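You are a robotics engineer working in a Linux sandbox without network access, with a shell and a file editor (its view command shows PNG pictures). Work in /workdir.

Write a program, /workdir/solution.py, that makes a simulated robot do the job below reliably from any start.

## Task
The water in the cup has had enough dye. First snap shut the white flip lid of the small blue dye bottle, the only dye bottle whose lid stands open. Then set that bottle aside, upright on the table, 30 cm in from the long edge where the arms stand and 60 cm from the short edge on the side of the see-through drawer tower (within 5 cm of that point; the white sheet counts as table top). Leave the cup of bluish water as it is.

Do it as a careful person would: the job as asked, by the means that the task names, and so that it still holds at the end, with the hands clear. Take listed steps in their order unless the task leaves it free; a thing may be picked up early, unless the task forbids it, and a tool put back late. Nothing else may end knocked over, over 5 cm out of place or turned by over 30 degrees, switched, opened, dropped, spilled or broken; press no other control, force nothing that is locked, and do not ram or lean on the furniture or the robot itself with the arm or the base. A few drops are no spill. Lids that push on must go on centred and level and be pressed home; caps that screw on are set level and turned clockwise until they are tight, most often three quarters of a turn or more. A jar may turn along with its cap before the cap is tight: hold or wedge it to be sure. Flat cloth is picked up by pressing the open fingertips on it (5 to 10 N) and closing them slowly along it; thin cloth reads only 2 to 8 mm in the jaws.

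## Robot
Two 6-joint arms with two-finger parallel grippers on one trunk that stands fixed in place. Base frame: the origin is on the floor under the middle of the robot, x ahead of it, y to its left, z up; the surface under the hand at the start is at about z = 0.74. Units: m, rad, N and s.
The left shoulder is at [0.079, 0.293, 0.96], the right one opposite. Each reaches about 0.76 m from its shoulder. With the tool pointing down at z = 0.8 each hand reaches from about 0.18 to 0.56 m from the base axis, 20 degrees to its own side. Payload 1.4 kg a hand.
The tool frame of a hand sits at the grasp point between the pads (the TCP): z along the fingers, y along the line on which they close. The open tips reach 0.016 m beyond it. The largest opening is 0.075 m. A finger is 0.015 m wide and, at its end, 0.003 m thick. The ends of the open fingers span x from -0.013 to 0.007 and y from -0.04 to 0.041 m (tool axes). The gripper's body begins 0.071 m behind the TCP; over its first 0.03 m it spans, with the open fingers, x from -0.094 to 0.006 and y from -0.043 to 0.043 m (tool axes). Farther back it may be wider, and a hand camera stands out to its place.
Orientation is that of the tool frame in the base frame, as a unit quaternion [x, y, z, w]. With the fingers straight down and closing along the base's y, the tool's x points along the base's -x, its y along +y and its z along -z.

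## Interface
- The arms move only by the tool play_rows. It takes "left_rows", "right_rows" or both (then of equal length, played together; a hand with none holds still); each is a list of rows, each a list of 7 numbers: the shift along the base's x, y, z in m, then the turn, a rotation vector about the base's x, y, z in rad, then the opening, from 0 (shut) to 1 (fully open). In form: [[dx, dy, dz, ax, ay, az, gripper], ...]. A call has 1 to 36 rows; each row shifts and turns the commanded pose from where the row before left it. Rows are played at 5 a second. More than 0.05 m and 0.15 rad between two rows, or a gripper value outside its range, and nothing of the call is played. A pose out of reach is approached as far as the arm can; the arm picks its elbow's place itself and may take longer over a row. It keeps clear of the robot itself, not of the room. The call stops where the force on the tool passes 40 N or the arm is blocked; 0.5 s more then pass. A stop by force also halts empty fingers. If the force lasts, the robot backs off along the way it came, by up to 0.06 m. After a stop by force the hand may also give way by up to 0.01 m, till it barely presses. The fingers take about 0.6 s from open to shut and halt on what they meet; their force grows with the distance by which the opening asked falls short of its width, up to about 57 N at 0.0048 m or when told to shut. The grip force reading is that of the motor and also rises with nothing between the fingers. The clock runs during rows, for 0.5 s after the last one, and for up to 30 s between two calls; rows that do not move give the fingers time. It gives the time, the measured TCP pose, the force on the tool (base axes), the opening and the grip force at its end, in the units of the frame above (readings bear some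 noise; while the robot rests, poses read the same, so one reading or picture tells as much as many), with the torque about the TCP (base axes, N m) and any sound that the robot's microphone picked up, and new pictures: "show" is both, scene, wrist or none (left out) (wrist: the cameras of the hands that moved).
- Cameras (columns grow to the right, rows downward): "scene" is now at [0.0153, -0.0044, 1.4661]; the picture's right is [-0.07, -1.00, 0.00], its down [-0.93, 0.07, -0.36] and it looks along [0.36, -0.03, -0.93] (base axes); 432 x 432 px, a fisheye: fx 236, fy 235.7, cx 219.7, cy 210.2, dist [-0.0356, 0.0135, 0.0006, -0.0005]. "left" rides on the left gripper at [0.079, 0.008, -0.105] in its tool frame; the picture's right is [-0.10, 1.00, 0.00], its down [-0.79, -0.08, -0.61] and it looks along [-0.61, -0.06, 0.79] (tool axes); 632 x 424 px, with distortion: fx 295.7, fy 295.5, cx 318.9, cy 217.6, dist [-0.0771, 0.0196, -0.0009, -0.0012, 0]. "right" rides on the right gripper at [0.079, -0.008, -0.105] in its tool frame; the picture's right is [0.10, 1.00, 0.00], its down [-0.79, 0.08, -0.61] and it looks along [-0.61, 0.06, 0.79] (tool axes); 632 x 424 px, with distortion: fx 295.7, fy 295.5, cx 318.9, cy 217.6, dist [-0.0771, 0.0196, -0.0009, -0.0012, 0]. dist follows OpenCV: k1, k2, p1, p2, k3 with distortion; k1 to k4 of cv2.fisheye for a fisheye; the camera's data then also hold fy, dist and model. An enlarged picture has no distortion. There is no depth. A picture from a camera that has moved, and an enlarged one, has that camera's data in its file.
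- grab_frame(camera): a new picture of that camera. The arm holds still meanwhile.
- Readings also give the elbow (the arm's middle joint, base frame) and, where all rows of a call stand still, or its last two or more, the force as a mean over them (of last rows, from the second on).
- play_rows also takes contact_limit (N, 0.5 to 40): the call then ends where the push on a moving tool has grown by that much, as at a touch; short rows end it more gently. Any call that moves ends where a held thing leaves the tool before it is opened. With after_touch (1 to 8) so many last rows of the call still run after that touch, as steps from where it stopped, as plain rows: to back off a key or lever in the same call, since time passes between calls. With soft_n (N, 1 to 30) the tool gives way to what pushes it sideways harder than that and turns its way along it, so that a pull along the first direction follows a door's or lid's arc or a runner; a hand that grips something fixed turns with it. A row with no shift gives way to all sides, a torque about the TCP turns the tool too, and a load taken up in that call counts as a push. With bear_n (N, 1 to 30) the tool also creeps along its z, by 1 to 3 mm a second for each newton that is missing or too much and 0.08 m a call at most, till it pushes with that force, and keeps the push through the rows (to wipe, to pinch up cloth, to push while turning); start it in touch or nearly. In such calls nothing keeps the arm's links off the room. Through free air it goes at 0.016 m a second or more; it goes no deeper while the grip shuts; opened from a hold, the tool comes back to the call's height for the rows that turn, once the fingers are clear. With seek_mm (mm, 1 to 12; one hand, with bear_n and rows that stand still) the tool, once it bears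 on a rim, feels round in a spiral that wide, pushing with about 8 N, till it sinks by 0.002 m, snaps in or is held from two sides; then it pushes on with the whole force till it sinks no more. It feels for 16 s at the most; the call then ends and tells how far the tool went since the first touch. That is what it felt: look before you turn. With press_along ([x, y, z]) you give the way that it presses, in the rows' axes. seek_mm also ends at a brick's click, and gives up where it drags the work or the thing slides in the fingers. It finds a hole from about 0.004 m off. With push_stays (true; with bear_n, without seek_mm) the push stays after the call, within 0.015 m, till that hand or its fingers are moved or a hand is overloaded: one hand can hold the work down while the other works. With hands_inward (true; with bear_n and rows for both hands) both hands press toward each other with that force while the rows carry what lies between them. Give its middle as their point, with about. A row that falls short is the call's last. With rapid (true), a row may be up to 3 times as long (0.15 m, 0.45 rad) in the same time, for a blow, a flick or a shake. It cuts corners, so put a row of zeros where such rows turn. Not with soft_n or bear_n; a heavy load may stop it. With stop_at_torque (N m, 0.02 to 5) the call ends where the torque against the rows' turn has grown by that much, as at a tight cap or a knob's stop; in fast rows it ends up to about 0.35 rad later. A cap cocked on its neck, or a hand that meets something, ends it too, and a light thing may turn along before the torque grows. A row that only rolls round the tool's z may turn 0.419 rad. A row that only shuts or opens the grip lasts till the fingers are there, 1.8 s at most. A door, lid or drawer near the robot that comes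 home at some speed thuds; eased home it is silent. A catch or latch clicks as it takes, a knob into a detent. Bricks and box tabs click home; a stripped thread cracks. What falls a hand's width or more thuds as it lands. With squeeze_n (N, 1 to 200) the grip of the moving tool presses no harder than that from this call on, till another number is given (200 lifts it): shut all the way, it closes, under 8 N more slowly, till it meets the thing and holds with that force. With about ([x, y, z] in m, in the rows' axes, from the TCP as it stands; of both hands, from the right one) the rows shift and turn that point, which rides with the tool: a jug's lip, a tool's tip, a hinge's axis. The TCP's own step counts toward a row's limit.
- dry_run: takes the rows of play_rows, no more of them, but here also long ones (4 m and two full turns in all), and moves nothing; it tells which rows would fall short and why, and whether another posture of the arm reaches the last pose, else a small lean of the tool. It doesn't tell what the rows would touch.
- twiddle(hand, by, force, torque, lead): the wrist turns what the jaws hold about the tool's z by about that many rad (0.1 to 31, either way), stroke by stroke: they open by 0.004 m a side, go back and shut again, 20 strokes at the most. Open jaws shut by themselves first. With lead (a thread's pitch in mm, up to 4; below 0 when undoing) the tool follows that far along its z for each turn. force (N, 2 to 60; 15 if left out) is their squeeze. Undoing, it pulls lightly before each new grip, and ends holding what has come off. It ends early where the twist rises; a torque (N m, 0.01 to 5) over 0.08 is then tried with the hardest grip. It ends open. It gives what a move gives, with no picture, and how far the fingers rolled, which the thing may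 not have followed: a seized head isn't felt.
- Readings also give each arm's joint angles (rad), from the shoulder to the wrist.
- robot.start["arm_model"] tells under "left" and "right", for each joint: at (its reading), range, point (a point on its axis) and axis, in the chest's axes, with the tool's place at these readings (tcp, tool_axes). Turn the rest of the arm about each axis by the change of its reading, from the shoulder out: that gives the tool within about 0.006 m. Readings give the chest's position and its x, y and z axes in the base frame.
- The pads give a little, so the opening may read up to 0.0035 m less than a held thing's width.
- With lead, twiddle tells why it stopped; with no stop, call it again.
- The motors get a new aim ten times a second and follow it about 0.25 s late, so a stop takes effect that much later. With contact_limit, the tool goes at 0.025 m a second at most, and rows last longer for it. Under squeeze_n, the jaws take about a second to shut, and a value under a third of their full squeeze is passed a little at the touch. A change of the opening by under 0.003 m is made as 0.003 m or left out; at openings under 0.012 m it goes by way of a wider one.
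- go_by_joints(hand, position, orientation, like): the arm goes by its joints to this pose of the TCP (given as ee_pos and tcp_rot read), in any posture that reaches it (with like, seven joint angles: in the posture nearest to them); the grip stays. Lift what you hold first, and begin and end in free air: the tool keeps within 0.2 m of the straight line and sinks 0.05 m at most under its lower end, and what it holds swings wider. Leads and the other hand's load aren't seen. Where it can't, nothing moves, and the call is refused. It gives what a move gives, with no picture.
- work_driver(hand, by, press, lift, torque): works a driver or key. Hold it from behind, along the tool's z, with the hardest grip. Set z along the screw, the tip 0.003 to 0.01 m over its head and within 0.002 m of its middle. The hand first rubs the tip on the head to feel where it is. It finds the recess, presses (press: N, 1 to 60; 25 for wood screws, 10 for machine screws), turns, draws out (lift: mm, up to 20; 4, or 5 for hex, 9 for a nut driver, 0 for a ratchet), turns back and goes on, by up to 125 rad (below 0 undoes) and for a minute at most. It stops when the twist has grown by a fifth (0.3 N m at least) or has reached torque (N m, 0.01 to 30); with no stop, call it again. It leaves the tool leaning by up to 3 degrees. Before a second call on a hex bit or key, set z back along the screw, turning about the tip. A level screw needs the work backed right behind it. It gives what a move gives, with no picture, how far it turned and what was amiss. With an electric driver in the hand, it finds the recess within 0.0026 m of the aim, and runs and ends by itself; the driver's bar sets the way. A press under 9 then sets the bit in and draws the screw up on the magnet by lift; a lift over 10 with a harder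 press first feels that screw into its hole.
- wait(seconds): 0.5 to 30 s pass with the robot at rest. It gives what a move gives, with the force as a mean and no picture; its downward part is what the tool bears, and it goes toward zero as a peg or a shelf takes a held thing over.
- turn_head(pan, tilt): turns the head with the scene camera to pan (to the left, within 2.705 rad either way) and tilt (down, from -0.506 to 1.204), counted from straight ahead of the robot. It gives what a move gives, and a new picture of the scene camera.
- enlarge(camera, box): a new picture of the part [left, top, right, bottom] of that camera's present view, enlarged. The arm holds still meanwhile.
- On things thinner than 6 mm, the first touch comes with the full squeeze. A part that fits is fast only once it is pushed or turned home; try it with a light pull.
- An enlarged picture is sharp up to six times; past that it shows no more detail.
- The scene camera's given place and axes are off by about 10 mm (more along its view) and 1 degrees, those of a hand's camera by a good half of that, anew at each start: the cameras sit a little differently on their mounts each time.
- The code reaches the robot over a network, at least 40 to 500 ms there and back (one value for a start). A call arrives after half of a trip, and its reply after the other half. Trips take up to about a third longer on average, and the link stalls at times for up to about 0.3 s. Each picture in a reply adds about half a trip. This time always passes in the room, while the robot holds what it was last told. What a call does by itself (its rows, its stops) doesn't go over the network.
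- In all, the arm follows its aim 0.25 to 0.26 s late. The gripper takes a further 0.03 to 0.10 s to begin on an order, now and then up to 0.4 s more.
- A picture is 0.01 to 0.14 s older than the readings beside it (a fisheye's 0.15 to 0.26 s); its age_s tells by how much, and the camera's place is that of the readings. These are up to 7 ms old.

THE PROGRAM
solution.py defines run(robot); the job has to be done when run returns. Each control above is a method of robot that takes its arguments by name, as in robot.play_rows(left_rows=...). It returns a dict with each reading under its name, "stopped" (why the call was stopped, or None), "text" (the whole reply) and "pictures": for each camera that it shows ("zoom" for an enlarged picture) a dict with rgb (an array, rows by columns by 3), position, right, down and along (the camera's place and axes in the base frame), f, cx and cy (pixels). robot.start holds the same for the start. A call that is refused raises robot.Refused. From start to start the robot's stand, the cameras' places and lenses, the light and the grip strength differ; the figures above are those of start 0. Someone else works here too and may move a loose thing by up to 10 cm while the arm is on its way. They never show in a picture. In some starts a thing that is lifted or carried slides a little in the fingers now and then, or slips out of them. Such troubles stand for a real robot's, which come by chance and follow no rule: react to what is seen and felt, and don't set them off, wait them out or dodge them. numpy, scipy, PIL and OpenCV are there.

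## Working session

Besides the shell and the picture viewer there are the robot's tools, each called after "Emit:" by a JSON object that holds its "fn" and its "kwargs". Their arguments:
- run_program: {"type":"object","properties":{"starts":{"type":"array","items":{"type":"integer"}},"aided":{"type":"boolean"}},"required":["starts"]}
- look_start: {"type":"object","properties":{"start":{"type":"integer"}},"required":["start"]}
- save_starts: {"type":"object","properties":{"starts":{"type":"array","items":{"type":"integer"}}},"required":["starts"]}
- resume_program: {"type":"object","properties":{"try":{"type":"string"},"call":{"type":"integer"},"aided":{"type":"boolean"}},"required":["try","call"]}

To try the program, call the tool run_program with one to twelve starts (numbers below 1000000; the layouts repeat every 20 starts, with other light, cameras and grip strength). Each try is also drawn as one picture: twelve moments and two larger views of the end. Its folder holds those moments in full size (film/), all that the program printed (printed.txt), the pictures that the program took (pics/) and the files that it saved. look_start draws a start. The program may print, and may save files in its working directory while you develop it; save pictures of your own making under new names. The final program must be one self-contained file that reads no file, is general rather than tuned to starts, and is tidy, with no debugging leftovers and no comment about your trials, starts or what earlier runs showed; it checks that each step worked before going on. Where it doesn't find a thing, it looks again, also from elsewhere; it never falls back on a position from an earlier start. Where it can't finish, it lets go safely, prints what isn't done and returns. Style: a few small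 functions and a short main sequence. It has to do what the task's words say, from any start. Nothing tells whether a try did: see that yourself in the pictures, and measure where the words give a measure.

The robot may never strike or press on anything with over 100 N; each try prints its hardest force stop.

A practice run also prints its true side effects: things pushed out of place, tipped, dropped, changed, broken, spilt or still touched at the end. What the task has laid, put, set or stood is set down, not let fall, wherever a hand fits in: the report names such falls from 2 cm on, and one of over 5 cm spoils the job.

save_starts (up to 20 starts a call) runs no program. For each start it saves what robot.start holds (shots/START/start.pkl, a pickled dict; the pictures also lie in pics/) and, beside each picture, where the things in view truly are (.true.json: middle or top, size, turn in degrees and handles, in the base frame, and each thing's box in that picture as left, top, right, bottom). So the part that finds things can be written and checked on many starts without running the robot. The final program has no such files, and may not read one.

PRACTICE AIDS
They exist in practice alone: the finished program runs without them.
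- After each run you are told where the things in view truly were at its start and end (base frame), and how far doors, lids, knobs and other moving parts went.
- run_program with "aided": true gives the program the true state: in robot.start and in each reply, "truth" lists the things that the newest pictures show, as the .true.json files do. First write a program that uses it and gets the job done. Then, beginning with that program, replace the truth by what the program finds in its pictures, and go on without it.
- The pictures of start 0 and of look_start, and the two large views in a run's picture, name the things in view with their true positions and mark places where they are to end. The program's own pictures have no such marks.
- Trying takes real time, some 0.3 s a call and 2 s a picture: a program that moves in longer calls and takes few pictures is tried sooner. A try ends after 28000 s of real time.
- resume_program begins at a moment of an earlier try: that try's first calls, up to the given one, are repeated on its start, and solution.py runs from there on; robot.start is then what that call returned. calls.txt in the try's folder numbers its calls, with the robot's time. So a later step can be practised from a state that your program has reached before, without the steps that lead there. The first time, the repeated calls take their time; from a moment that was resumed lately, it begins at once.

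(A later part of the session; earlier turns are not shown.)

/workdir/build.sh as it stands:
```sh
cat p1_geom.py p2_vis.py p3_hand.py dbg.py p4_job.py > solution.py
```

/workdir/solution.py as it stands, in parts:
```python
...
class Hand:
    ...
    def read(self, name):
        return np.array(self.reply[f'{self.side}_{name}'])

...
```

```bash
cd /workdir && cat p2_vis.py
```

```text
# ---------------------------------------------------------------- seeing the bottle
# A pose of the bottle is [middle of the cap's top (3), tilt (2), azimuth of the hinge, lid angle].

def ring(radius, z, n=48):
    a = np.linspace(0, 2 * np.pi, n, endpoint=False)
    return np.c_[radius * np.cos(a), radius * np.sin(a), np.full(n, z)] * MM


# Circles on the bottle, with the sign of the step in brightness outward across them (0: either).
BODY = {'label foot': (ring(15.7, -65.1), -1), 'stripe foot': (ring(15.7, -62.7), 1),
        'stripe top': (ring(15.7, -57.5), -1), 'label top': (ring(15.7, -27.9), 1),
        'cap foot': (ring(11.5, -13.2), -1), 'cap top': (ring(11.5, 0), 0),
        'spout': (ring(0.85, 3.5, 12), 1)}
LID = {'rim': (ring(11.5, 0.65), 0), 'inner rim': (ring(10.6, 0.65), 0), 'lid top': (ring(11.5, 5.95), 0)}
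SIDES = {'label sides': (15.7, -66, -26), 'cap sides': (11.5, -14, 1)}    # radius, from, to
SIGN = {name: sign for name, (_, sign) in {**BODY, **LID}.items()}
# How far a fit may change each part of a pose.
ANY_WAY = np.array([30 * MM] * 3 + [0.04] * 2 + [0.3] * 2)
AJAR = np.radians(25)        # a lid open by less than this needs only a press
SIDEWAYS = ANY_WAY * [1, 1, 0, 0, 0, 1, 0]


def tilt_of(pose):
    return rot([pose[3], pose[4], 0])


def outlines(cam, pose):
    """Closed curves in the base frame along which the camera may see an edge."""
    axes, swing = tilt_of(pose) @ rot(UP * pose[5]), rot([0, pose[6], 0])
    local = {name: points for name, (points, _) in BODY.items()}
    local.update({name: (points - HINGE) @ swing.T + HINGE for name, (points, _) in LID.items()})
    eye = (cam['position'] - pose[:3]) @ axes
    for name, (radius, low, high) in SIDES.items():
        spread = np.arccos(min(0.9, radius * MM / np.hypot(*eye[:2])))
        z = np.linspace(low, high, 10)
        a = np.arctan2(eye[1], eye[0]) + np.repeat([spread, -spread], 10)
        local[name] = np.c_[radius * np.cos(a), radius * np.sin(a), np.r_[z, z[::-1]]] * MM
    return {name: points @ axes.T + pose[:3] for name, points in local.items()}


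def normals(uv):
    """Outward normals of closed curves in a picture."""
    along = unit(np.roll(uv, -1, -2) - np.roll(uv, 1, -2))
    across = np.stack([along[..., 1], -along[..., 0]], -1)
    return across * np.sign(((uv - uv.mean(-2, keepdims=True)) * across).sum((-1, -2), keepdims=True))


def behind(uv, *outlines):
    hull = cv2.convexHull(np.concatenate(outlines).astype(np.float32))
    return np.array([cv2.pointPolygonTest(hull, point, True) > -2 for point in uv.tolist()])


def visible(cam, pose, with_lid):
    """Which points of each circle the camera can see."""
    points = outlines(cam, pose)
    uv = {name: project(cam, p) for name, p in points.items()}
    facing = {name: (unit(p - p.mean(0)) * unit(cam['position'] - p)).sum(1) for name, p in points.items()}
    seen = {name: (facing[name] > 0.1) | (name in ('cap top', 'spout')) for name in BODY}
    from_aside = abs(unit(cam['position'] - pose[:3]) @ tilt_of(pose)[:, 2]) < 0.85
    seen.update({name: np.isin(np.arange(20) % 10, range(1, 9)) & from_aside for name in SIDES})
    for name in ('label foot', 'stripe foot', 'stripe top', 'label top', 'label sides'):
        seen[name] &= ~behind(uv[name], uv['cap foot'], uv['cap top'])
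    if with_lid:
        for name in seen:
            seen[name] &= ~behind(uv[name], uv['rim'], uv['lid top'])
        rim = points['rim'].mean(0)
        from_inside = (rim - points['lid top'].mean(0)) @ (cam['position'] - rim) > 0
        seen['rim'] = (facing['rim'] > 0.02) | from_inside
        seen['inner rim'] = np.full(len(uv['inner rim']), from_inside)
        seen['lid top'] = (facing['lid top'] > 0.02) | (not from_inside)
    return seen


def signed(step, name):
    return step * SIGN[name] if SIGN.get(name) else np.abs(step)


def match_edges(cam, pose, reach, with_lid):
    """For each outline: its visible points, the edges found near them, their normals and strengths."""
    points, shifts, edges = outlines(cam, pose), np.arange(-reach, reach + 0.01, 0.25), {}
    for name, seen in visible(cam, pose, with_lid).items():
        uv = project(cam, points[name])
        normal = normals(uv)[seen, None]
        tried = uv[seen, None] + normal * shifts[:, None]
        step = signed(step_across(cam['grey'], tried, 0.7 * normal), name)
        best = np.arange(len(tried)), (step * np.exp(-0.5 * (shifts / reach) ** 2)).argmax(1)
        edges[name] = seen, tried[best], normal[:, 0], np.clip(step[best] / 0.08, 0, 1)
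    return edges


def misfit(cam, pose, edges):
    points = outlines(cam, pose)
    return np.concatenate([((project(cam, points[name][seen]) - found) * normal).sum(1)
                           for name, (seen, found, normal, _) in edges.items()])


def fit(cam, guess, reaches, with_lid, slack=ANY_WAY):
    """Pull the outlines onto the picture's edges. Gives the pose and how well each point lies on one."""
    change, slack = np.zeros(7), slack * [1, 1, 1, 1, 1, with_lid and guess[6] > AJAR, with_lid]
    for reach in reaches:
        edges = match_edges(cam, guess + change * slack, reach, with_lid)
        weight = np.concatenate([edge[3] for edge in edges.values()])
        change = least_squares(lambda c: np.r_[misfit(cam, guess + c * slack, edges) * weight, 0.3 * c],
                               change + 1e-3, loss='cauchy', f_scale=reach / 4, max_nfev=20).x
    pose = guess + change * slack
    edges = match_edges(cam, pose, 3, with_lid)
    weight = np.concatenate([edge[3] for edge in edges.values()])
    return pose, weight * (np.abs(misfit(cam, pose, edges)) < 0.8)


def pixels_per_mm(cam, pose):
    return cam['f'] * MM / np.linalg.norm(pose[:3] - cam['position'])


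def shift_scores(cam, pose, slopes, cell, size, with_lid):
    """How well the outlines lie on edges, for each shift in the picture by whole cells."""
    points, scores = outlines(cam, pose), []
    for name, seen in visible(cam, pose, with_lid).items():
        uv = project(cam, points[name])
        for place, normal in zip(((uv[seen][::2] + 0.5) / cell - 0.5).tolist(), normals(uv)[seen][::2].tolist()):
            step = sum(cv2.getRectSubPix(slope, (size, size), place) * n for slope, n in zip(slopes, normal))
            scores.append(np.tanh(signed(step, name) / 0.15))
    return np.mean(scores, axis=0)


def candidates(cam, guesses, radius, with_lid, count):
    """Poses within a radius of the guesses, across the line of sight, that suit the picture best."""
    cell, half = 0.7 * pixels_per_mm(cam, guesses[0]), int(radius / MM / 0.7)
    small = cv2.resize(cv2.GaussianBlur(cam['grey'], (0, 0), 0.35 * cell), None, fx=1 / cell, fy=1 / cell)
    slopes = [np.pad(2 * slope[1:-1, 1:-1], 1) for slope in np.gradient(small)[::-1]]
    scores = np.array([shift_scores(cam, pose, slopes, cell, 2 * half + 1, with_lid) for pose in guesses])
    for _ in range(count):
        i, v, u = np.unravel_index(scores.argmax(), scores.shape)
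        scores[:, max(v - 6, 0):v + 7, max(u - 6, 0):u + 7] = -1
        depth = (guesses[i][:3] - cam['position']) @ cam['along']
        shift = ((u - half) * cam['right'] + (v - half) * cam['down']) * cell * depth / cam['f']
        yield np.r_[guesses[i][:3] + shift, guesses[i][3:]]


def locate(cam, guess, radius, with_lid, slack=ANY_WAY):
    """The bottle's pose near a guess, and the share of its outline that was found."""
    def merit(found):
        surprise = (found[0] - guess)[:5] / radius * [2, 2, 2, 0.3, 0.3]
        return np.sum(found[1] - 0.3) - 4 * surprise @ surprise

    sight = np.r_[unit(guess[:3] - cam['position']), np.zeros(4)]
    guesses = [guess + sight * radius * k for k in ((0, -0.3, 0.3, -0.6, 0.6) if slack[2] else (0,))]
    reaches = [max(2, mm * pixels_per_mm(cam, guess)) for mm in (2, 1.2, 0.7, 0.5)]
    fits = [fit(cam, pose, reaches, with_lid, slack) for pose in candidates(cam, guesses, radius, with_lid, 5)]
    pose, _ = max(fits, key=merit)
    if slack[2]:
        level = np.r_[pose[:3], guess[3:]]
        nearer = [level + sight * np.linalg.norm(pose[:3] - cam['position']) * k for k in np.linspace(-0.2, 0.1, 7)]
        fits += [fit(cam, next(candidates(cam, [p], 8 * MM, with_lid, 1)), reaches[1:], with_lid) for p in nearer]
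        pose, _ = max(fits, key=merit)
        nod = np.r_[0, 0, 0, unit(np.cross(sight[:3], UP))[:2], 0, 0]
        fits += [fit(cam, pose + nod * angle, [3, 2, 2], with_lid) for angle in (-0.05, -0.025, 0.025, 0.05)]
    pose, hits = max(fits, key=merit)
    return pose, hits.mean()


def locate_lid(cam, pose):
    """The pose with the hinge azimuth and lid angle that suit the picture best, and the share found."""
    azimuths, angles = np.radians(np.arange(0, 360, 4)), np.radians(np.arange(0, 170, 5))
    rims = np.array([LID['rim'][0], LID['lid top'][0]])[:, ::2]
    points = np.einsum('aij,cnj->acni', rot(angles[:, None] * [0, 1, 0]), rims - HINGE) + HINGE
    points = np.einsum('zij,acnj->zacni', tilt_of(pose) @ rot(azimuths[:, None] * UP), points) + pose[:3]
    uv, to_eye, middle = project(cam, points), cam['position'] - points, points.mean(-2, keepdims=True)
    seen = (((middle - middle[:, :, ::-1]) * to_eye).sum(-1) > 0) | (((points - middle) * to_eye).sum(-1) > 0)
    score = (np.tanh(np.abs(step_across(cam['grey'], uv, normals(uv))) / 0.15) * seen).sum((2, 3)) / seen.sum((2, 3))
    i, j = np.unravel_index(score.argmax(), score.shape)
    pose, hits = fit(cam, np.r_[pose[:5], azimuths[i], angles[j]], [3, 2, 2], True)
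    return pose, hits.mean()


def has_blue_stripe(cam, pose):
    points, seen = outlines(cam, pose), visible(cam, pose, True)['stripe top']
    blueness = []
    for share in (0.5, 2.5):
        uv = project(cam, points['stripe foot'] + share * (points['stripe top'] - points['stripe foot']))[seen]
        red, green, blue = (sample(cam['rgb'][..., channel].astype(float), uv) + 10 for channel in range(3))
        blueness.append(np.median(np.log(blue / np.maximum(red, green))))
    dprint('blueness', np.round(blueness, 2))  # dbg
    return blueness[0] - blueness[1] > 0.06


def finger_offset(cam, tip, axes, width):
    """Where a hand camera sees the open fingertips, from where they are read (tool axes), and how well."""
    grey = cv2.GaussianBlur(np.log(cam['rgb'].max(2).astype(np.float32) + 25), (0, 0), 1.0)
    outline = np.array([(5, 6.5, -20), (5, 3, -0.7), (5, 2.6, 0), (5, 1, 0), (-5, 1, 0)]) * MM + [0, width / 2, 0]
    points, across = [], []
    for side in (-1, 1):
        corners = tip + (outline * [1, side, 1]) @ axes.T
        for first, n in ((0, 12), (2, 5), (3, 10)):
            points.append(np.linspace(*corners[first:first + 2], n))
            du, dv = unit(np.diff(project(cam, corners[first:first + 2]), axis=0)[0])
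            across.append(np.tile([-dv * side, du * side], (n, 1)))
    points, across = np.concatenate(points), np.concatenate(across)
    sight = unit(tip - cam['position'])
    ways, offset = np.array([axes[:, 1], np.cross(axes[:, 1], sight), 4 * sight]), np.zeros(3)
    for step, n, gap in ((0.5 * MM, 28, 2.5), (0.1 * MM, 8, 1.2)):
        k = np.arange(-n, n + 1)
        tried = offset + np.stack(np.meshgrid(k, k, np.arange(-10, 11)), -1).reshape(-1, 3) * step @ ways
        score = np.tanh(step_across(grey, project(cam, tried[:, None] + points), gap * across) / 0.5).mean(1)
        offset = tried[score.argmax()]
    return offset @ axes, score.max()


# ---------------------------------------------------------------- seeing the table

def goal_on_table(cam, height):
    """The goal, measured from the red table's near edge and from its right end, where the drawer tower stands."""
    colour = np.log(cam['rgb'].astype(np.float32) + 8)
    redness = colour[..., 0] - colour[..., 1:].mean(2)
    ahead, leftward = np.arange(0, 1.2, 3 * MM), np.arange(-1.1, 1.1, 3 * MM)
    grid = np.stack([*np.meshgrid(ahead, leftward, indexing='ij'), np.full((len(ahead), len(leftward)), height)], -1)
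    level = 0.6 * np.percentile(sample(redness, project(cam, grid)), 90)
    found = []
    for turn in rot(np.radians(np.arange(-15, 15.1, 0.5))[:, None] * UP):
        red = sample(redness, project(cam, grid @ turn.T)) > level
        rows, columns = red.mean(1), red.mean(0)
        near, right = np.argmax(rows > 0.3 * rows.max()), np.argmax(columns > 0.2 * columns.max())
        found.append((rows[near:near + 3].mean() - rows[near - 3:near].sum() / 3, turn, near, right))
    sharpness, turn, near, right = max(found, key=lambda entry: entry[0])
    dprint('table', round(level, 2), round(sharpness, 2), np.degrees(rotvec(turn)[2]).round(1), ahead[near].round(3), leftward[right].round(3))  # dbg
    if sharpness < 0.1 or near == 0 or right == 0:
        raise Failure("the table's edges were not found")
    front_face = 10 * MM     # the top's red front face shows below its near edge
    return turn @ [ahead[near] + front_face + FROM_LONG_EDGE, leftward[right] + FROM_SHORT_EDGE, height]


def clear_route(cam, foot, ends):
    """A short route over bare table from the bottle's foot to one of some ends, as shifts to its bend and its end."""
    grey = cv2.GaussianBlur(np.log(cam['rgb'].mean(2) + 25), (0, 0), 0.8)
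    bare, scale = (np.hypot(*np.gradient(grey)) < 0.04).astype(np.uint8), pixels_per_mm(cam, foot)
    cv2.circle(bare, np.rint(project(cam, foot + 35 * MM * UP)).astype(int).tolist(), round(45 * scale), 1, -1)
    room = cv2.distanceTransform(bare, cv2.DIST_L2, 5) / scale * MM

    def cost(route):
        passed = foot + 20 * MM * UP + np.r_[np.linspace(0, route[0], 10), np.linspace(*route, 10)]
        lack = np.maximum(55 * MM - sample(room, project(cam, passed)), 0)
        return 2 * np.linalg.norm(route[0]) + 300 * (np.mean(lack ** 2) + lack[-1] ** 2)

    ways = [end - foot for end in ends]
    return min(((way / 2 + bend * np.cross(way, UP), way) for way in ways for bend in np.linspace(-0.5, 0.5, 11)), key=cost)
```

```bash
cd /workdir && sh build.sh && python3 -c "import ast;ast.parse(open('solution.py').read())" && echo ok; cat st.py; cat rep.py; ls
```

```text
ok
import sys,glob,re,numpy as np
for d in sorted(glob.glob(f'runs/{sys.argv[1]}_*'),key=lambda d:int(d.split('start')[1])):
    L=open(d+'/dbg.txt').read().split('\n')
    sh=[];rel=[]
    for l in L:
        m=re.match(r'(\d+) (left|right|scene) (\[.*?\])? ?at (\[.*?\]) (\[.*?\]) ([\d.]+)',l)
        if m:
            sh.append(m[2][0]+m[6][1:])
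            if m[2]=='right':rel.append((np.array(m[3][1:-1].split(),float),m[5]))
    print(d[9:],' '.join(sh),'| cal',[l.split()[-1] for l in L if l.startswith('calib')],'| press',sum(l.startswith('press') for l in L),'| slide',(rel[-1][0]-rel[-2][0]).round(),rel[-1][1][:9],'|',open(d+'/printed.txt').read().strip().replace('\n',' / ')[:200])
import sys,glob,re
for d in sorted(glob.glob(f'runs/{sys.argv[1]}_*'),key=lambda d:int(d.split('start')[1])):
    L=open(d+'/dbg.txt').read().split('\n')
    print('==',d,open(d+'/printed.txt').read().strip().replace('\n',' / ')[:300])
    for l in L:
        if re.match(sys.argv[2],l):print('  ',l[:190])
base.py
build.sh
dbg.py
e1.py
e2.py
exp.py
fits.pkl
kin.py
lib.py
old
ov.py
p1_geom.py
p2_vis.py
p3_hand.py
p4_job.py
pics
rep.py
runs
sheet.py
shots
solution.py
st.py
start0
t1.py
t10.py
t11.py
t12.py
t13.py
t14.py
t15.py
t16.py
t17.py
t18.py
t19.py
t2.py
t20.py
t21.py
t22.py
t3.py
t4.py
t5.py
t6.py
t7.py
t8.py
t9.py
view
vis.py
```

Emit:
{"fn": "run_program", "kwargs": {"starts": [4,0,1,5], "aided": true}}

```text
start 4: the program ran to its end; ended at 708 s after 214 calls; force stops 0; side effects: blue dye tipped; picture: runs/024_start4/film.png
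truly, at the start (base frame, m): blue dye lid middle [0.3, -0.001, 0.816], turned to 150.0 degrees (shut 0.0, open 165.0); blue dye bottle middle [0.322, 0.01, 0.775], turned 118.0 degrees; table middle top [0.54, 0.095, 0.74], turned 90.0 degrees; bottle cap middle [0.322, 0.01, 0.805], turned 118.0 degrees; plastic cup middle [0.411, 0.078, 0.764], turned 90.0 degrees; small measuring spoon middle [0.368, 0.191, 0.745], turned 58.0 degrees; rose scent vial middle [0.302, -0.055, 0.768], turned 115.0 degrees; poster board middle [0.436, 0.095, 0.74], its own corners [[0.614, -0.184, 0.74], [0.614, 0.373, 0.74], [0.259, 0.374, 0.74], [0.258, -0.184, 0.74]], 100% lying open; big measuring spoon middle [0.445, 0.182, 0.751], turned 12.0 degrees; vial cap middle [0.325, -0.35, 0.746], turned 90.0 degrees; lamp head middle [0.496, 0.38, 1.025], turned to 0.2 degrees (shut 0.0, open 45.0); citric acid tub lid middle [0.302, -0.495, 0.824], turned 100.0 degrees; stir stick middle [0.66, -0.01, 0.741], turned -110.0 degrees; citric acid tub middle [0.302, -0.495, 0.784], turned 100.0 degrees; glass mixing bowl middle [0.465, -0.485, 0.783], turned 90.0 degrees; spare cup middle [0.72, 0.11, 0.763], turned 90.0 degrees
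truly, at the end (base frame, m): blue dye lid middle [0.33, 0.114, 0.78], turned to 165.0 degrees (shut 0.0, open 165.0); blue dye bottle middle [0.305, 0.085, 0.755], turned 140.0 degrees; table middle top [0.54, 0.095, 0.74], turned 90.0 degrees; citric acid tub lid middle [0.302, -0.495, 0.824], turned 100.0 degrees; citric acid tub middle [0.302, -0.495, 0.784], turned 100.0 degrees; baking soda tub lid middle [0.308, -0.605, 0.824], turned 110.0 degrees; red dye lid middle [0.3, 0.455, 0.815], turned to -0.0 degrees (shut 0.0, open 165.0); bottle cap middle [0.3, 0.455, 0.805], turned 78.0 degrees; baking soda tub middle [0.308, -0.605, 0.784], turned 110.0 degrees; lamp head middle [0.496, 0.38, 1.025], turned to 0.2 degrees (shut 0.0, open 45.0); red dye bottle middle [0.3, 0.455, 0.774], turned 78.0 degrees; vial cap middle [0.325, -0.35, 0.746], turned 90.0 degrees; yellow dye lid middle [0.308, 0.507, 0.815], turned to -0.0 degrees (shut 0.0, open 165.0); bottle cap middle [0.308, 0.507, 0.805], turned 87.0 degrees; small measuring spoon middle [0.368, 0.191, 0.745], turned 58.0 degrees; glass mixing bowl middle [0.465, -0.485, 0.783], turned 90.0 degrees
truly, parts that move: blue dye lid turns from 0 (shut) to 165 (open) degrees: 150 at the start, 150 to 165 on the way, 165 at the end; lamp head turns from 0 (shut) to 45 (open) degrees: 0.2 at the start, 0.2 to 0.2 on the way, 0.2 at the end; red dye lid turns from 0 (shut) to 165 (open) degrees: -0 at the start, -0 to -0 on the way, -0 at the end; yellow dye lid turns from 0 (shut) to 165 (open) degrees: -0 at the start, -0 to -0 on the way, -0 at the end; green dye lid turns from 0 (shut) to 165 (open) degrees: -0 at the start, -0 to -0 on the way, -0 at the end
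the blue dye bottle was not found standing on the table
the blue dye bottle was not found standing on the table
the blue dye bottle was not found standing on the table
the blue dye bottle was not found standing on the table
Not done: the lid is not shut and the bottle is not set aside.

start 0: the program ran to its end; ended at 234 s after 143 calls; force stops 0; side effects: none; picture: runs/024_start0/film.png
truly, at the start (base frame, m): blue dye lid middle [0.3, 0.049, 0.816], turned to 150.0 degrees (shut 0.0, open 165.0); blue dye bottle middle [0.322, 0.06, 0.775], turned 118.0 degrees; table middle top [0.54, 0.145, 0.74], turned 90.0 degrees; bottle cap middle [0.322, 0.06, 0.805], turned 118.0 degrees; plastic cup middle [0.411, 0.128, 0.764], turned 90.0 degrees; small measuring spoon middle [0.368, 0.241, 0.745], turned 58.0 degrees; poster board middle [0.436, 0.144, 0.74], its own corners [[0.614, -0.135, 0.74], [0.614, 0.423, 0.74], [0.259, 0.424, 0.74], [0.258, -0.134, 0.74]], 100% lying open; rose scent vial middle [0.302, -0.006, 0.768], turned 115.0 degrees; big measuring spoon middle [0.445, 0.232, 0.751], turned 12.0 degrees; vial cap middle [0.325, -0.3, 0.746], turned 90.0 degrees; stir stick middle [0.66, 0.04, 0.741], turned -110.0 degrees; citric acid tub lid middle [0.302, -0.445, 0.824], turned 100.0 degrees; spare cup middle [0.72, 0.16, 0.763], turned 90.0 degrees; citric acid tub middle [0.302, -0.445, 0.784], turned 100.0 degrees; spare cup middle [0.735, 0.26, 0.763], turned 90.0 degrees
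truly, at the end (base frame, m): blue dye lid middle [0.548, -0.025, 0.816], turned to -0.0 degrees (shut 0.0, open 165.0); blue dye bottle middle [0.548, -0.025, 0.775], turned 122.0 degrees; table middle top [0.54, 0.145, 0.74], turned 90.0 degrees; citric acid tub lid middle [0.302, -0.445, 0.824], turned 100.0 degrees; baking soda tub lid middle [0.308, -0.555, 0.824], turned 110.0 degrees; citric acid tub middle [0.302, -0.445, 0.784], turned 100.0 degrees; baking soda tub middle [0.308, -0.555, 0.784], turned 110.0 degrees; red dye lid middle [0.3, 0.505, 0.815], turned to -0.0 degrees (shut 0.0, open 165.0); small measuring spoon middle [0.368, 0.241, 0.745], turned 58.0 degrees; vial cap middle [0.325, -0.3, 0.746], turned 90.0 degrees; glass mixing bowl middle [0.465, -0.435, 0.783], turned 90.0 degrees; red dye bottle middle [0.3, 0.505, 0.774], turned 78.0 degrees; plastic cup middle [0.406, 0.131, 0.764], turned 94.0 degrees; big measuring spoon middle [0.445, 0.232, 0.751], turned 12.0 degrees; yellow dye bottle middle [0.308, 0.557, 0.774], turned 87.0 degrees; poster board middle [0.436, 0.144, 0.74], its own corners [[0.614, -0.135, 0.74], [0.614, 0.423, 0.74], [0.259, 0.424, 0.74], [0.258, -0.134, 0.74]], 100% lying open
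truly, parts that move: blue dye lid turns from 0 (shut) to 165 (open) degrees: 150 at the start, -0 to 150.1 on the way, -0 at the end; red dye lid turns from 0 (shut) to 165 (open) degrees: -0 at the start, -0 to -0 on the way, -0 at the end; yellow dye lid turns from 0 (shut) to 165 (open) degrees: -0 at the start, -0 to -0 on the way, -0 at the end; green dye lid turns from 0 (shut) to 165 (open) degrees: -0 at the start, -0 to -0 on the way, -0 at the end; lamp button slides from 0 (shut) to 2 (open) mm: -0 at the start, -0 to -0 on the way, -0 at the end; lamp head turns from 0 (shut) to 45 (open) degrees: 0.2 at the start, 0.2 to 0.2 on the way, 0.2 at the end
the right hand does not see the bottle where it was

start 1: the program ran to its end; ended at 358 s after 177 calls; force stops 0; side effects: none; picture: runs/024_start1/film.png
truly, at the start (base frame, m): blue dye lid middle [0.3, -0.001, 0.816], turned to 150.0 degrees (shut 0.0, open 165.0); blue dye bottle middle [0.322, 0.01, 0.775], turned 118.0 degrees; table middle top [0.54, 0.095, 0.74], turned 90.0 degrees; bottle cap middle [0.322, 0.01, 0.805], turned 118.0 degrees; plastic cup middle [0.411, 0.078, 0.764], turned 90.0 degrees; small measuring spoon middle [0.368, 0.191, 0.745], turned 58.0 degrees; rose scent vial middle [0.302, -0.056, 0.768], turned 115.0 degrees; poster board middle [0.436, 0.094, 0.74], its own corners [[0.614, -0.185, 0.74], [0.614, 0.373, 0.74], [0.259, 0.374, 0.74], [0.258, -0.184, 0.74]], 100% lying open; big measuring spoon middle [0.445, 0.182, 0.751], turned 12.0 degrees; lamp head middle [0.496, 0.38, 1.025], turned to 0.2 degrees (shut 0.0, open 45.0); vial cap middle [0.325, -0.35, 0.746], turned 90.0 degrees; red dye bottle middle [0.3, 0.455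, 0.774], turned 78.0 degrees; stir stick middle [0.66, -0.01, 0.741], turned -110.0 degrees; citric acid tub lid middle [0.302, -0.495, 0.824], turned 100.0 degrees; citric acid tub middle [0.302, -0.495, 0.784], turned 100.0 degrees; spare cup middle [0.72, 0.11, 0.763], turned 90.0 degrees
truly, at the end (base frame, m): blue dye lid middle [0.557, -0.064, 0.816], turned to -0.0 degrees (shut 0.0, open 165.0); blue dye bottle middle [0.557, -0.064, 0.775], turned 126.0 degrees; table middle top [0.54, 0.095, 0.74], turned 90.0 degrees; citric acid tub lid middle [0.302, -0.495, 0.824], turned 100.0 degrees; citric acid tub middle [0.302, -0.495, 0.784], turned 100.0 degrees; baking soda tub lid middle [0.308, -0.605, 0.824], turned 110.0 degrees; baking soda tub middle [0.308, -0.605, 0.784], turned 110.0 degrees; lamp head middle [0.496, 0.38, 1.025], turned to 0.2 degrees (shut 0.0, open 45.0); red dye bottle middle [0.3, 0.455, 0.774], turned 78.0 degrees; vial cap middle [0.325, -0.35, 0.746], turned 90.0 degrees; yellow dye lid middle [0.308, 0.507, 0.815], turned to -0.0 degrees (shut 0.0, open 165.0); small measuring spoon middle [0.368, 0.191, 0.745], turned 58.0 degrees; yellow dye bottle middle [0.308, 0.507, 0.774], turned 87.0 degrees; glass mixing bowl middle [0.465, -0.485, 0.783], turned 90.0 degrees; green dye bottle middle [0.3, 0.559, 0.774], turned 96.0 degrees; big measuring spoon middle [0.445, 0.182, 0.751], turned 12.0 degrees
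truly, parts that move: blue dye lid turns from 0 (shut) to 165 (open) degrees: 150 at the start, -0 to 150.3 on the way, -0 at the end; lamp head turns from 0 (shut) to 45 (open) degrees: 0.2 at the start, 0.2 to 0.2 on the way, 0.2 at the end; lamp button slides from 0 (shut) to 2 (open) mm: -0 at the start, -0 to -0 on the way, -0 at the end; red dye lid turns from 0 (shut) to 165 (open) degrees: -0 at the start, -0 to -0 on the way, -0 at the end; yellow dye lid turns from 0 (shut) to 165 (open) degrees: -0 at the start, -0 to -0 on the way, -0 at the end; green dye lid turns from 0 (shut) to 165 (open) degrees: -0 at the start, -0 to -0 on the way, -0 at the end

start 5: the program ran to its end; ended at 342 s after 177 calls; force stops 0; side effects: none; picture: runs/024_start5/film.png
truly, at the start (base frame, m): blue dye lid middle [0.35, 0.049, 0.816], turned to 150.0 degrees (shut 0.0, open 165.0); blue dye bottle middle [0.372, 0.06, 0.775], turned 118.0 degrees; table middle top [0.59, 0.145, 0.74], turned 90.0 degrees; bottle cap middle [0.372, 0.06, 0.805], turned 118.0 degrees; rose scent vial middle [0.352, -0.006, 0.768], turned 115.0 degrees; small measuring spoon middle [0.418, 0.241, 0.745], turned 58.0 degrees; plastic cup middle [0.461, 0.128, 0.764], turned 90.0 degrees; vial cap middle [0.375, -0.3, 0.746], turned 90.0 degrees; poster board middle [0.486, 0.144, 0.74], its own corners [[0.664, -0.135, 0.74], [0.664, 0.423, 0.74], [0.309, 0.424, 0.74], [0.308, -0.134, 0.74]], 100% lying open; big measuring spoon middle [0.495, 0.232, 0.751], turned 12.0 degrees; lamp head middle [0.546, 0.43, 1.025], turned to 0.2 degrees (shut 0.0, open 45.0); red dye lid middle [0.35, 0.505, 0.815], turned to -0.0 degrees (shut 0.0, open 165.0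); bottle cap middle [0.35, 0.505, 0.805], turned 78.0 degrees; red dye bottle middle [0.35, 0.505, 0.774], turned 78.0 degrees; citric acid tub lid middle [0.352, -0.445, 0.824], turned 100.0 degrees; yellow dye lid middle [0.358, 0.557, 0.815], turned to -0.0 degrees (shut 0.0, open 165.0)
truly, at the end (base frame, m): blue dye lid middle [0.599, -0.018, 0.816], turned to -0.0 degrees (shut 0.0, open 165.0); blue dye bottle middle [0.599, -0.018, 0.775], turned 116.0 degrees; table middle top [0.59, 0.145, 0.74], turned 90.0 degrees; citric acid tub lid middle [0.352, -0.445, 0.824], turned 100.0 degrees; baking soda tub lid middle [0.358, -0.555, 0.824], turned 110.0 degrees; citric acid tub middle [0.352, -0.445, 0.784], turned 100.0 degrees; baking soda tub middle [0.358, -0.555, 0.784], turned 110.0 degrees; small measuring spoon middle [0.418, 0.241, 0.745], turned 58.0 degrees; vial cap middle [0.375, -0.3, 0.746], turned 90.0 degrees; lamp head middle [0.546, 0.43, 1.025], turned to 0.2 degrees (shut 0.0, open 45.0); glass mixing bowl middle [0.515, -0.435, 0.783], turned 90.0 degrees; plastic cup middle [0.461, 0.127, 0.764], turned 78.0 degrees; big measuring spoon middle [0.495, 0.232, 0.751], turned 12.0 degrees; green dye lid middle [0.35, 0.609, 0.815], turned to -0.0 degrees (shut 0.0, open 165.0); poster board middle [0.486, 0.144, 0.74], its own corners [[0.664, -0.135, 0.74], [0.664, 0.423, 0.74], [0.309, 0.424, 0.74], [0.308, -0.134, 0.74]], 100% lying open; green dye bottle middle [0.35, 0.609, 0.774], turned 96.0 degrees
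truly, parts that move: blue dye lid turns from 0 (shut) to 165 (open) degrees: 150 at the start, -0 to 150.7 on the way, -0 at the end; lamp head turns from 0 (shut) to 45 (open) degrees: 0.2 at the start, 0.2 to 0.2 on the way, 0.2 at the end; red dye lid turns from 0 (shut) to 165 (open) degrees: -0 at the start, -0 to -0 on the way, -0 at the end; yellow dye lid turns from 0 (shut) to 165 (open) degrees: -0 at the start, -0 to -0 on the way, -0 at the end; green dye lid turns from 0 (shut) to 165 (open) degrees: -0 at the start, -0 to -0 on the way, -0 at the end
```

```bash
cd /workdir && head -30 runs/024_start4/dbg.txt | cut -c1-260; cat runs/024_start4/calls.txt | head -50 | cut -c1-200; echo; cat runs/024_start0/dbg.txt | cut -c1-220
```

```text
calib left [6.  4.9 2.1] 0.56
calib right [-2.2  2.1 11.5] 0.66
shut/open 0.57 0.64 [208. 152.]
0 scene  at [322.   1. 816.] [ -1.   1. 208. 152.] 0.64 
blueness [ 0.12 -0.04]
table 0.74 0.34 0.5 0.243 -0.692
route [-10.  34.   0.] [-45.  40.   0.]
1 right [72.8 45.3 56.2] at [322.  15. 809.] [ -1.   1. 208. 152.] 0.68 (150.0, ([0.322, 0.01, 0.775], 0, 118.0), ([0.411, 0.078], 90.0))
2 right [26.4  9.8  0.4] at [323.  13. 811.] [ -1.   0. 208. 152.] 0.66 (150.0, ([0.322, 0.01, 0.775], 0, 118.0), ([0.411, 0.078], 90.0))
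3 right [ -2.3  -2.9 -45.7] at [325.  14. 811.] [ -2.   1. 208. 152.] 0.55 (150.0, ([0.322, 0.01, 0.775], 0, 118.0), ([0.411, 0.078], 90.0))
4 right [  8.1   9.2 -62.1] at [285.  71. 853.] [ -1.   1. 208. 152.] 0.47 (150.1, ([0.274, 0.05, 0.785], 11, 129.0), ([0.41, 0.074], 79.0))
  step 20.8 [-0.5 -0.7  4.5]
  step 20.1 [-0.3  0.   5.1]
  step 19.2 [-0.7 -0.8  6.2]
  step 18.3 [ 0.6 -0.2  5.6]
  step 16.8 [0.3 1.1 4.6]
  step 16.3 [0.8 0.7 5.5]
PRELUDE done (-45, 40) (165.0, ([0.305, 0.085, 0.755], 91, 140.0), None)
calib left [ 0.2 -0.4  0.1] 0.58
calib right [-0.3  0.3  0.3] 0.68
shut/open 0.35 0.4 [183. 143.]
5 scene  at [350.  53. 889.] [  3.  -8. 183. 143.] 0.4 
shut/open 0.39 0.4 [239. 126.]
6 scene  at [290.  70. 767.] [ -3.   8. 239. 126.] 0.4 
shut/open 0.15 0.43 [178. 154.]
7 scene  at [377.  56. 844.] [  3.  -5. 178. 154.] 0.43 
shut/open 0.28 0.31 [200.  25.]
8 scene  at [311.  90. 756.] [  1.   2. 200.  25.] 0.31 
shut/open 0.42 0.41 [160.  23.]
9 scene  at [345. -76. 679.] [ -4.  -1. 210.   0.] 0.42 
1 2.6 s play_rows
2 2.7 s grab_frame
3 2.8 s enlarge
4 4.9 s play_rows
5 5.0 s grab_frame
6 5.2 s enlarge
7 7.1 s play_rows
8 8.5 s play_rows
9 12.1 s play_rows
10 13.6 s turn_head
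11 13.8 s enlarge
12 23.2 s play_rows
13 26.0 s play_rows
14 26.1 s grab_frame
15 26.2 s enlarge
16 30.7 s play_rows
17 31.9 s play_rows
18 31.9 s grab_frame
19 32.1 s enlarge
20 36.1 s play_rows
21 37.3 s play_rows
22 37.4 s grab_frame
23 37.6 s enlarge
24 43.7 s play_rows
25 45.3 s play_rows
26 46.5 s play_rows
27 48.1 s play_rows
28 49.3 s play_rows
29 51.1 s play_rows
30 52.3 s play_rows
31 53.5 s play_rows
32 53.6 s grab_frame
33 53.7 s enlarge
34 57.8 s play_rows
35 59.0 s play_rows
36 60.2 s play_rows
37 61.4 s play_rows
38 62.6 s play_rows
39 63.8 s play_rows
40 65.0 s play_rows
41 66.6 s play_rows
42 70.0 s play_rows
43 72.8 s play_rows
44 76.4 s play_rows
45 76.5 s grab_frame
46 77.8 s play_rows
47 77.9 s grab_frame
48 78.0 s enlarge
49 82.8 s play_rows
50 82.9 s grab_frame

calib left [ 2.  -0.1 -5.4] 0.68
calib right [ 10.9   5.6 -10.5] 0.49
calib right [ 10.6   5.4 -11.2] 0.47
shut/open 0.51 0.64 [208. 154.]
0 scene  at [330.  57. 817.] [ -1.   1. 208. 154.] 0.64 
blueness [ 0.09 -0.05]
table 0.72 0.38 0.5 0.252 -0.638
route [-1. 48.  0.] [-45.  70.   0.]
1 right [60.5 55.6 45.9] at [321.  75. 824.] [  2.  -1. 208. 154.] 0.66 (150.0, ([0.322, 0.06, 0.775], 0, 118.0), ([0.411, 0.128], 90.0))
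2 right [23.4 15.4  0. ] at [318.  72. 822.] [  2.   0. 208. 154.] 0.51 (150.0, ([0.322, 0.06, 0.775], 0, 118.0), ([0.411, 0.128], 90.0))
3 right [  0.7  -3.7 -49.7] at [322.  73. 822.] [ -1.  -0. 208. 154.] 0.45 (150.0, ([0.322, 0.06, 0.775], 0, 118.0), ([0.411, 0.128], 90.0))
4 right [ -9.6  -4.7 -45.4] at [318.  68. 821.] [  1.  -1. 208. 154.] 0.38 (150.0, ([0.322, 0.06, 0.775], 0, 118.0), ([0.411, 0.128], 90.0))
PRELUDE done (-45, 70) (150.0, ([0.322, 0.06, 0.775], 0, 118.0), ([0.411, 0.128], 90.0))
calib left [ 0.1 -0.2 -0.4] 0.68
calib right [ 0.2 -0.1  0.1] 0.5
calib right [ 0.  -0.2 -0.4] 0.48
shut/open 0.4 0.63 [208. 154.]
5 scene  at [330.  57. 816.] [ -1.   1. 208. 154.] 0.63 
blueness [ 0.08 -0.05]
table 0.72 0.38 0.5 0.252 -0.638
6 left [-35.3 -73.7  39.1] at [322.  55. 810.] [ -1.  -2. 208. 150.] 0.64 (150.0, ([0.322, 0.06, 0.775], 0, 118.0), ([0.411, 0.128], 90.0))
7 left [-4.4 -1.8 27.1] at [319.  51. 809.] [ -1.  -2. 209. 150.] 0.65 (150.0, ([0.322, 0.06, 0.775], 0, 118.0), ([0.411, 0.128], 90.0))
8 left [-0.4  0.3 -7.7] at [318.  52. 809.] [ -1.  -2. 209. 150.] 0.57 (150.0, ([0.322, 0.06, 0.775], 0, 118.0), ([0.411, 0.128], 90.0))
9 right [55.7 26.1 26.6] at [321.  68. 830.] [  3.   0. 208. 154.] 0.71 (150.0, ([0.323, 0.06, 0.777], 0, 118.0), ([0.41, 0.129], 92.0))
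10 right [52.8  1.   4.5] at [319.  66. 829.] [  3.   1. 208. 154.] 0.68 (150.0, ([0.323, 0.06, 0.777], 0, 118.0), ([0.41, 0.129], 98.0))
11 right [ 5.9 -0.5 22.8] at [322.  69. 824.] [  4.   1. 208. 154.] 0.63 (38.8, ([0.323, 0.06, 0.775], 0, 118.0), ([0.41, 0.129], 98.0))
press [-2.1 -0.9  1.7] [324.9  69.2 838. ] [2.3 0.9 0.4]
  >> right 161.7 {'heard': 'click'} None
press [-2.1 -1.6  1.8] [325.1  69.2 836. ] [ 2.1  0.9 -0.1]
12 scene  at [330.  57. 818.] [ -1.   1. 208.   0.] 0.63 
blueness [ 0.09 -0.05]
way [231. -90.]
route [116. -45.   0.] [231. -90.   0.]
13 right [66.3 41.2 45.9] at [321.  74. 825.] [  4.  -0. 208.   2.] 0.64 (-0.0, ([0.323, 0.06, 0.775], 0, 118.0), ([0.41, 0.129], 98.0))
14 right [26.7 13.6 -2.4] at [318.  71. 823.] [  4.  -0. 208.   1.] 0.59 (-0.0, ([0.323, 0.06, 0.775], 0, 118.0), ([0.41, 0.129], 98.0))
15 right [ -7.1  -1.  -47.2] at [315.  67. 822.] [  5.  -1. 208.   2.] 0.6 (-0.0, ([0.323, 0.06, 0.775], 0, 118.0), ([0.41, 0.129], 98.0))
16 right [ -9.   -3.6 -28.6] at [544. -21. 830.] [  4.  -2. 208.  -0.] 0.77 (-0.0, ([0.546, -0.025, 0.785], 2, 122.0), ([0.406, 0.131], 94.0))
  step 4.1 [-0.4  0.5  1.5]
  step 0.3 [-2.1 -2.   0.3]
  step -0.6 [-0.1  0.   1.1]
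  step -1.3 [-0.3  0.6  2.2]
17 scene  at [562. -29. 815.] [ -1.   2. 208.   0.] 0.73 
blueness [ 0.21 -0.07]
way [ 1. -4.]
```

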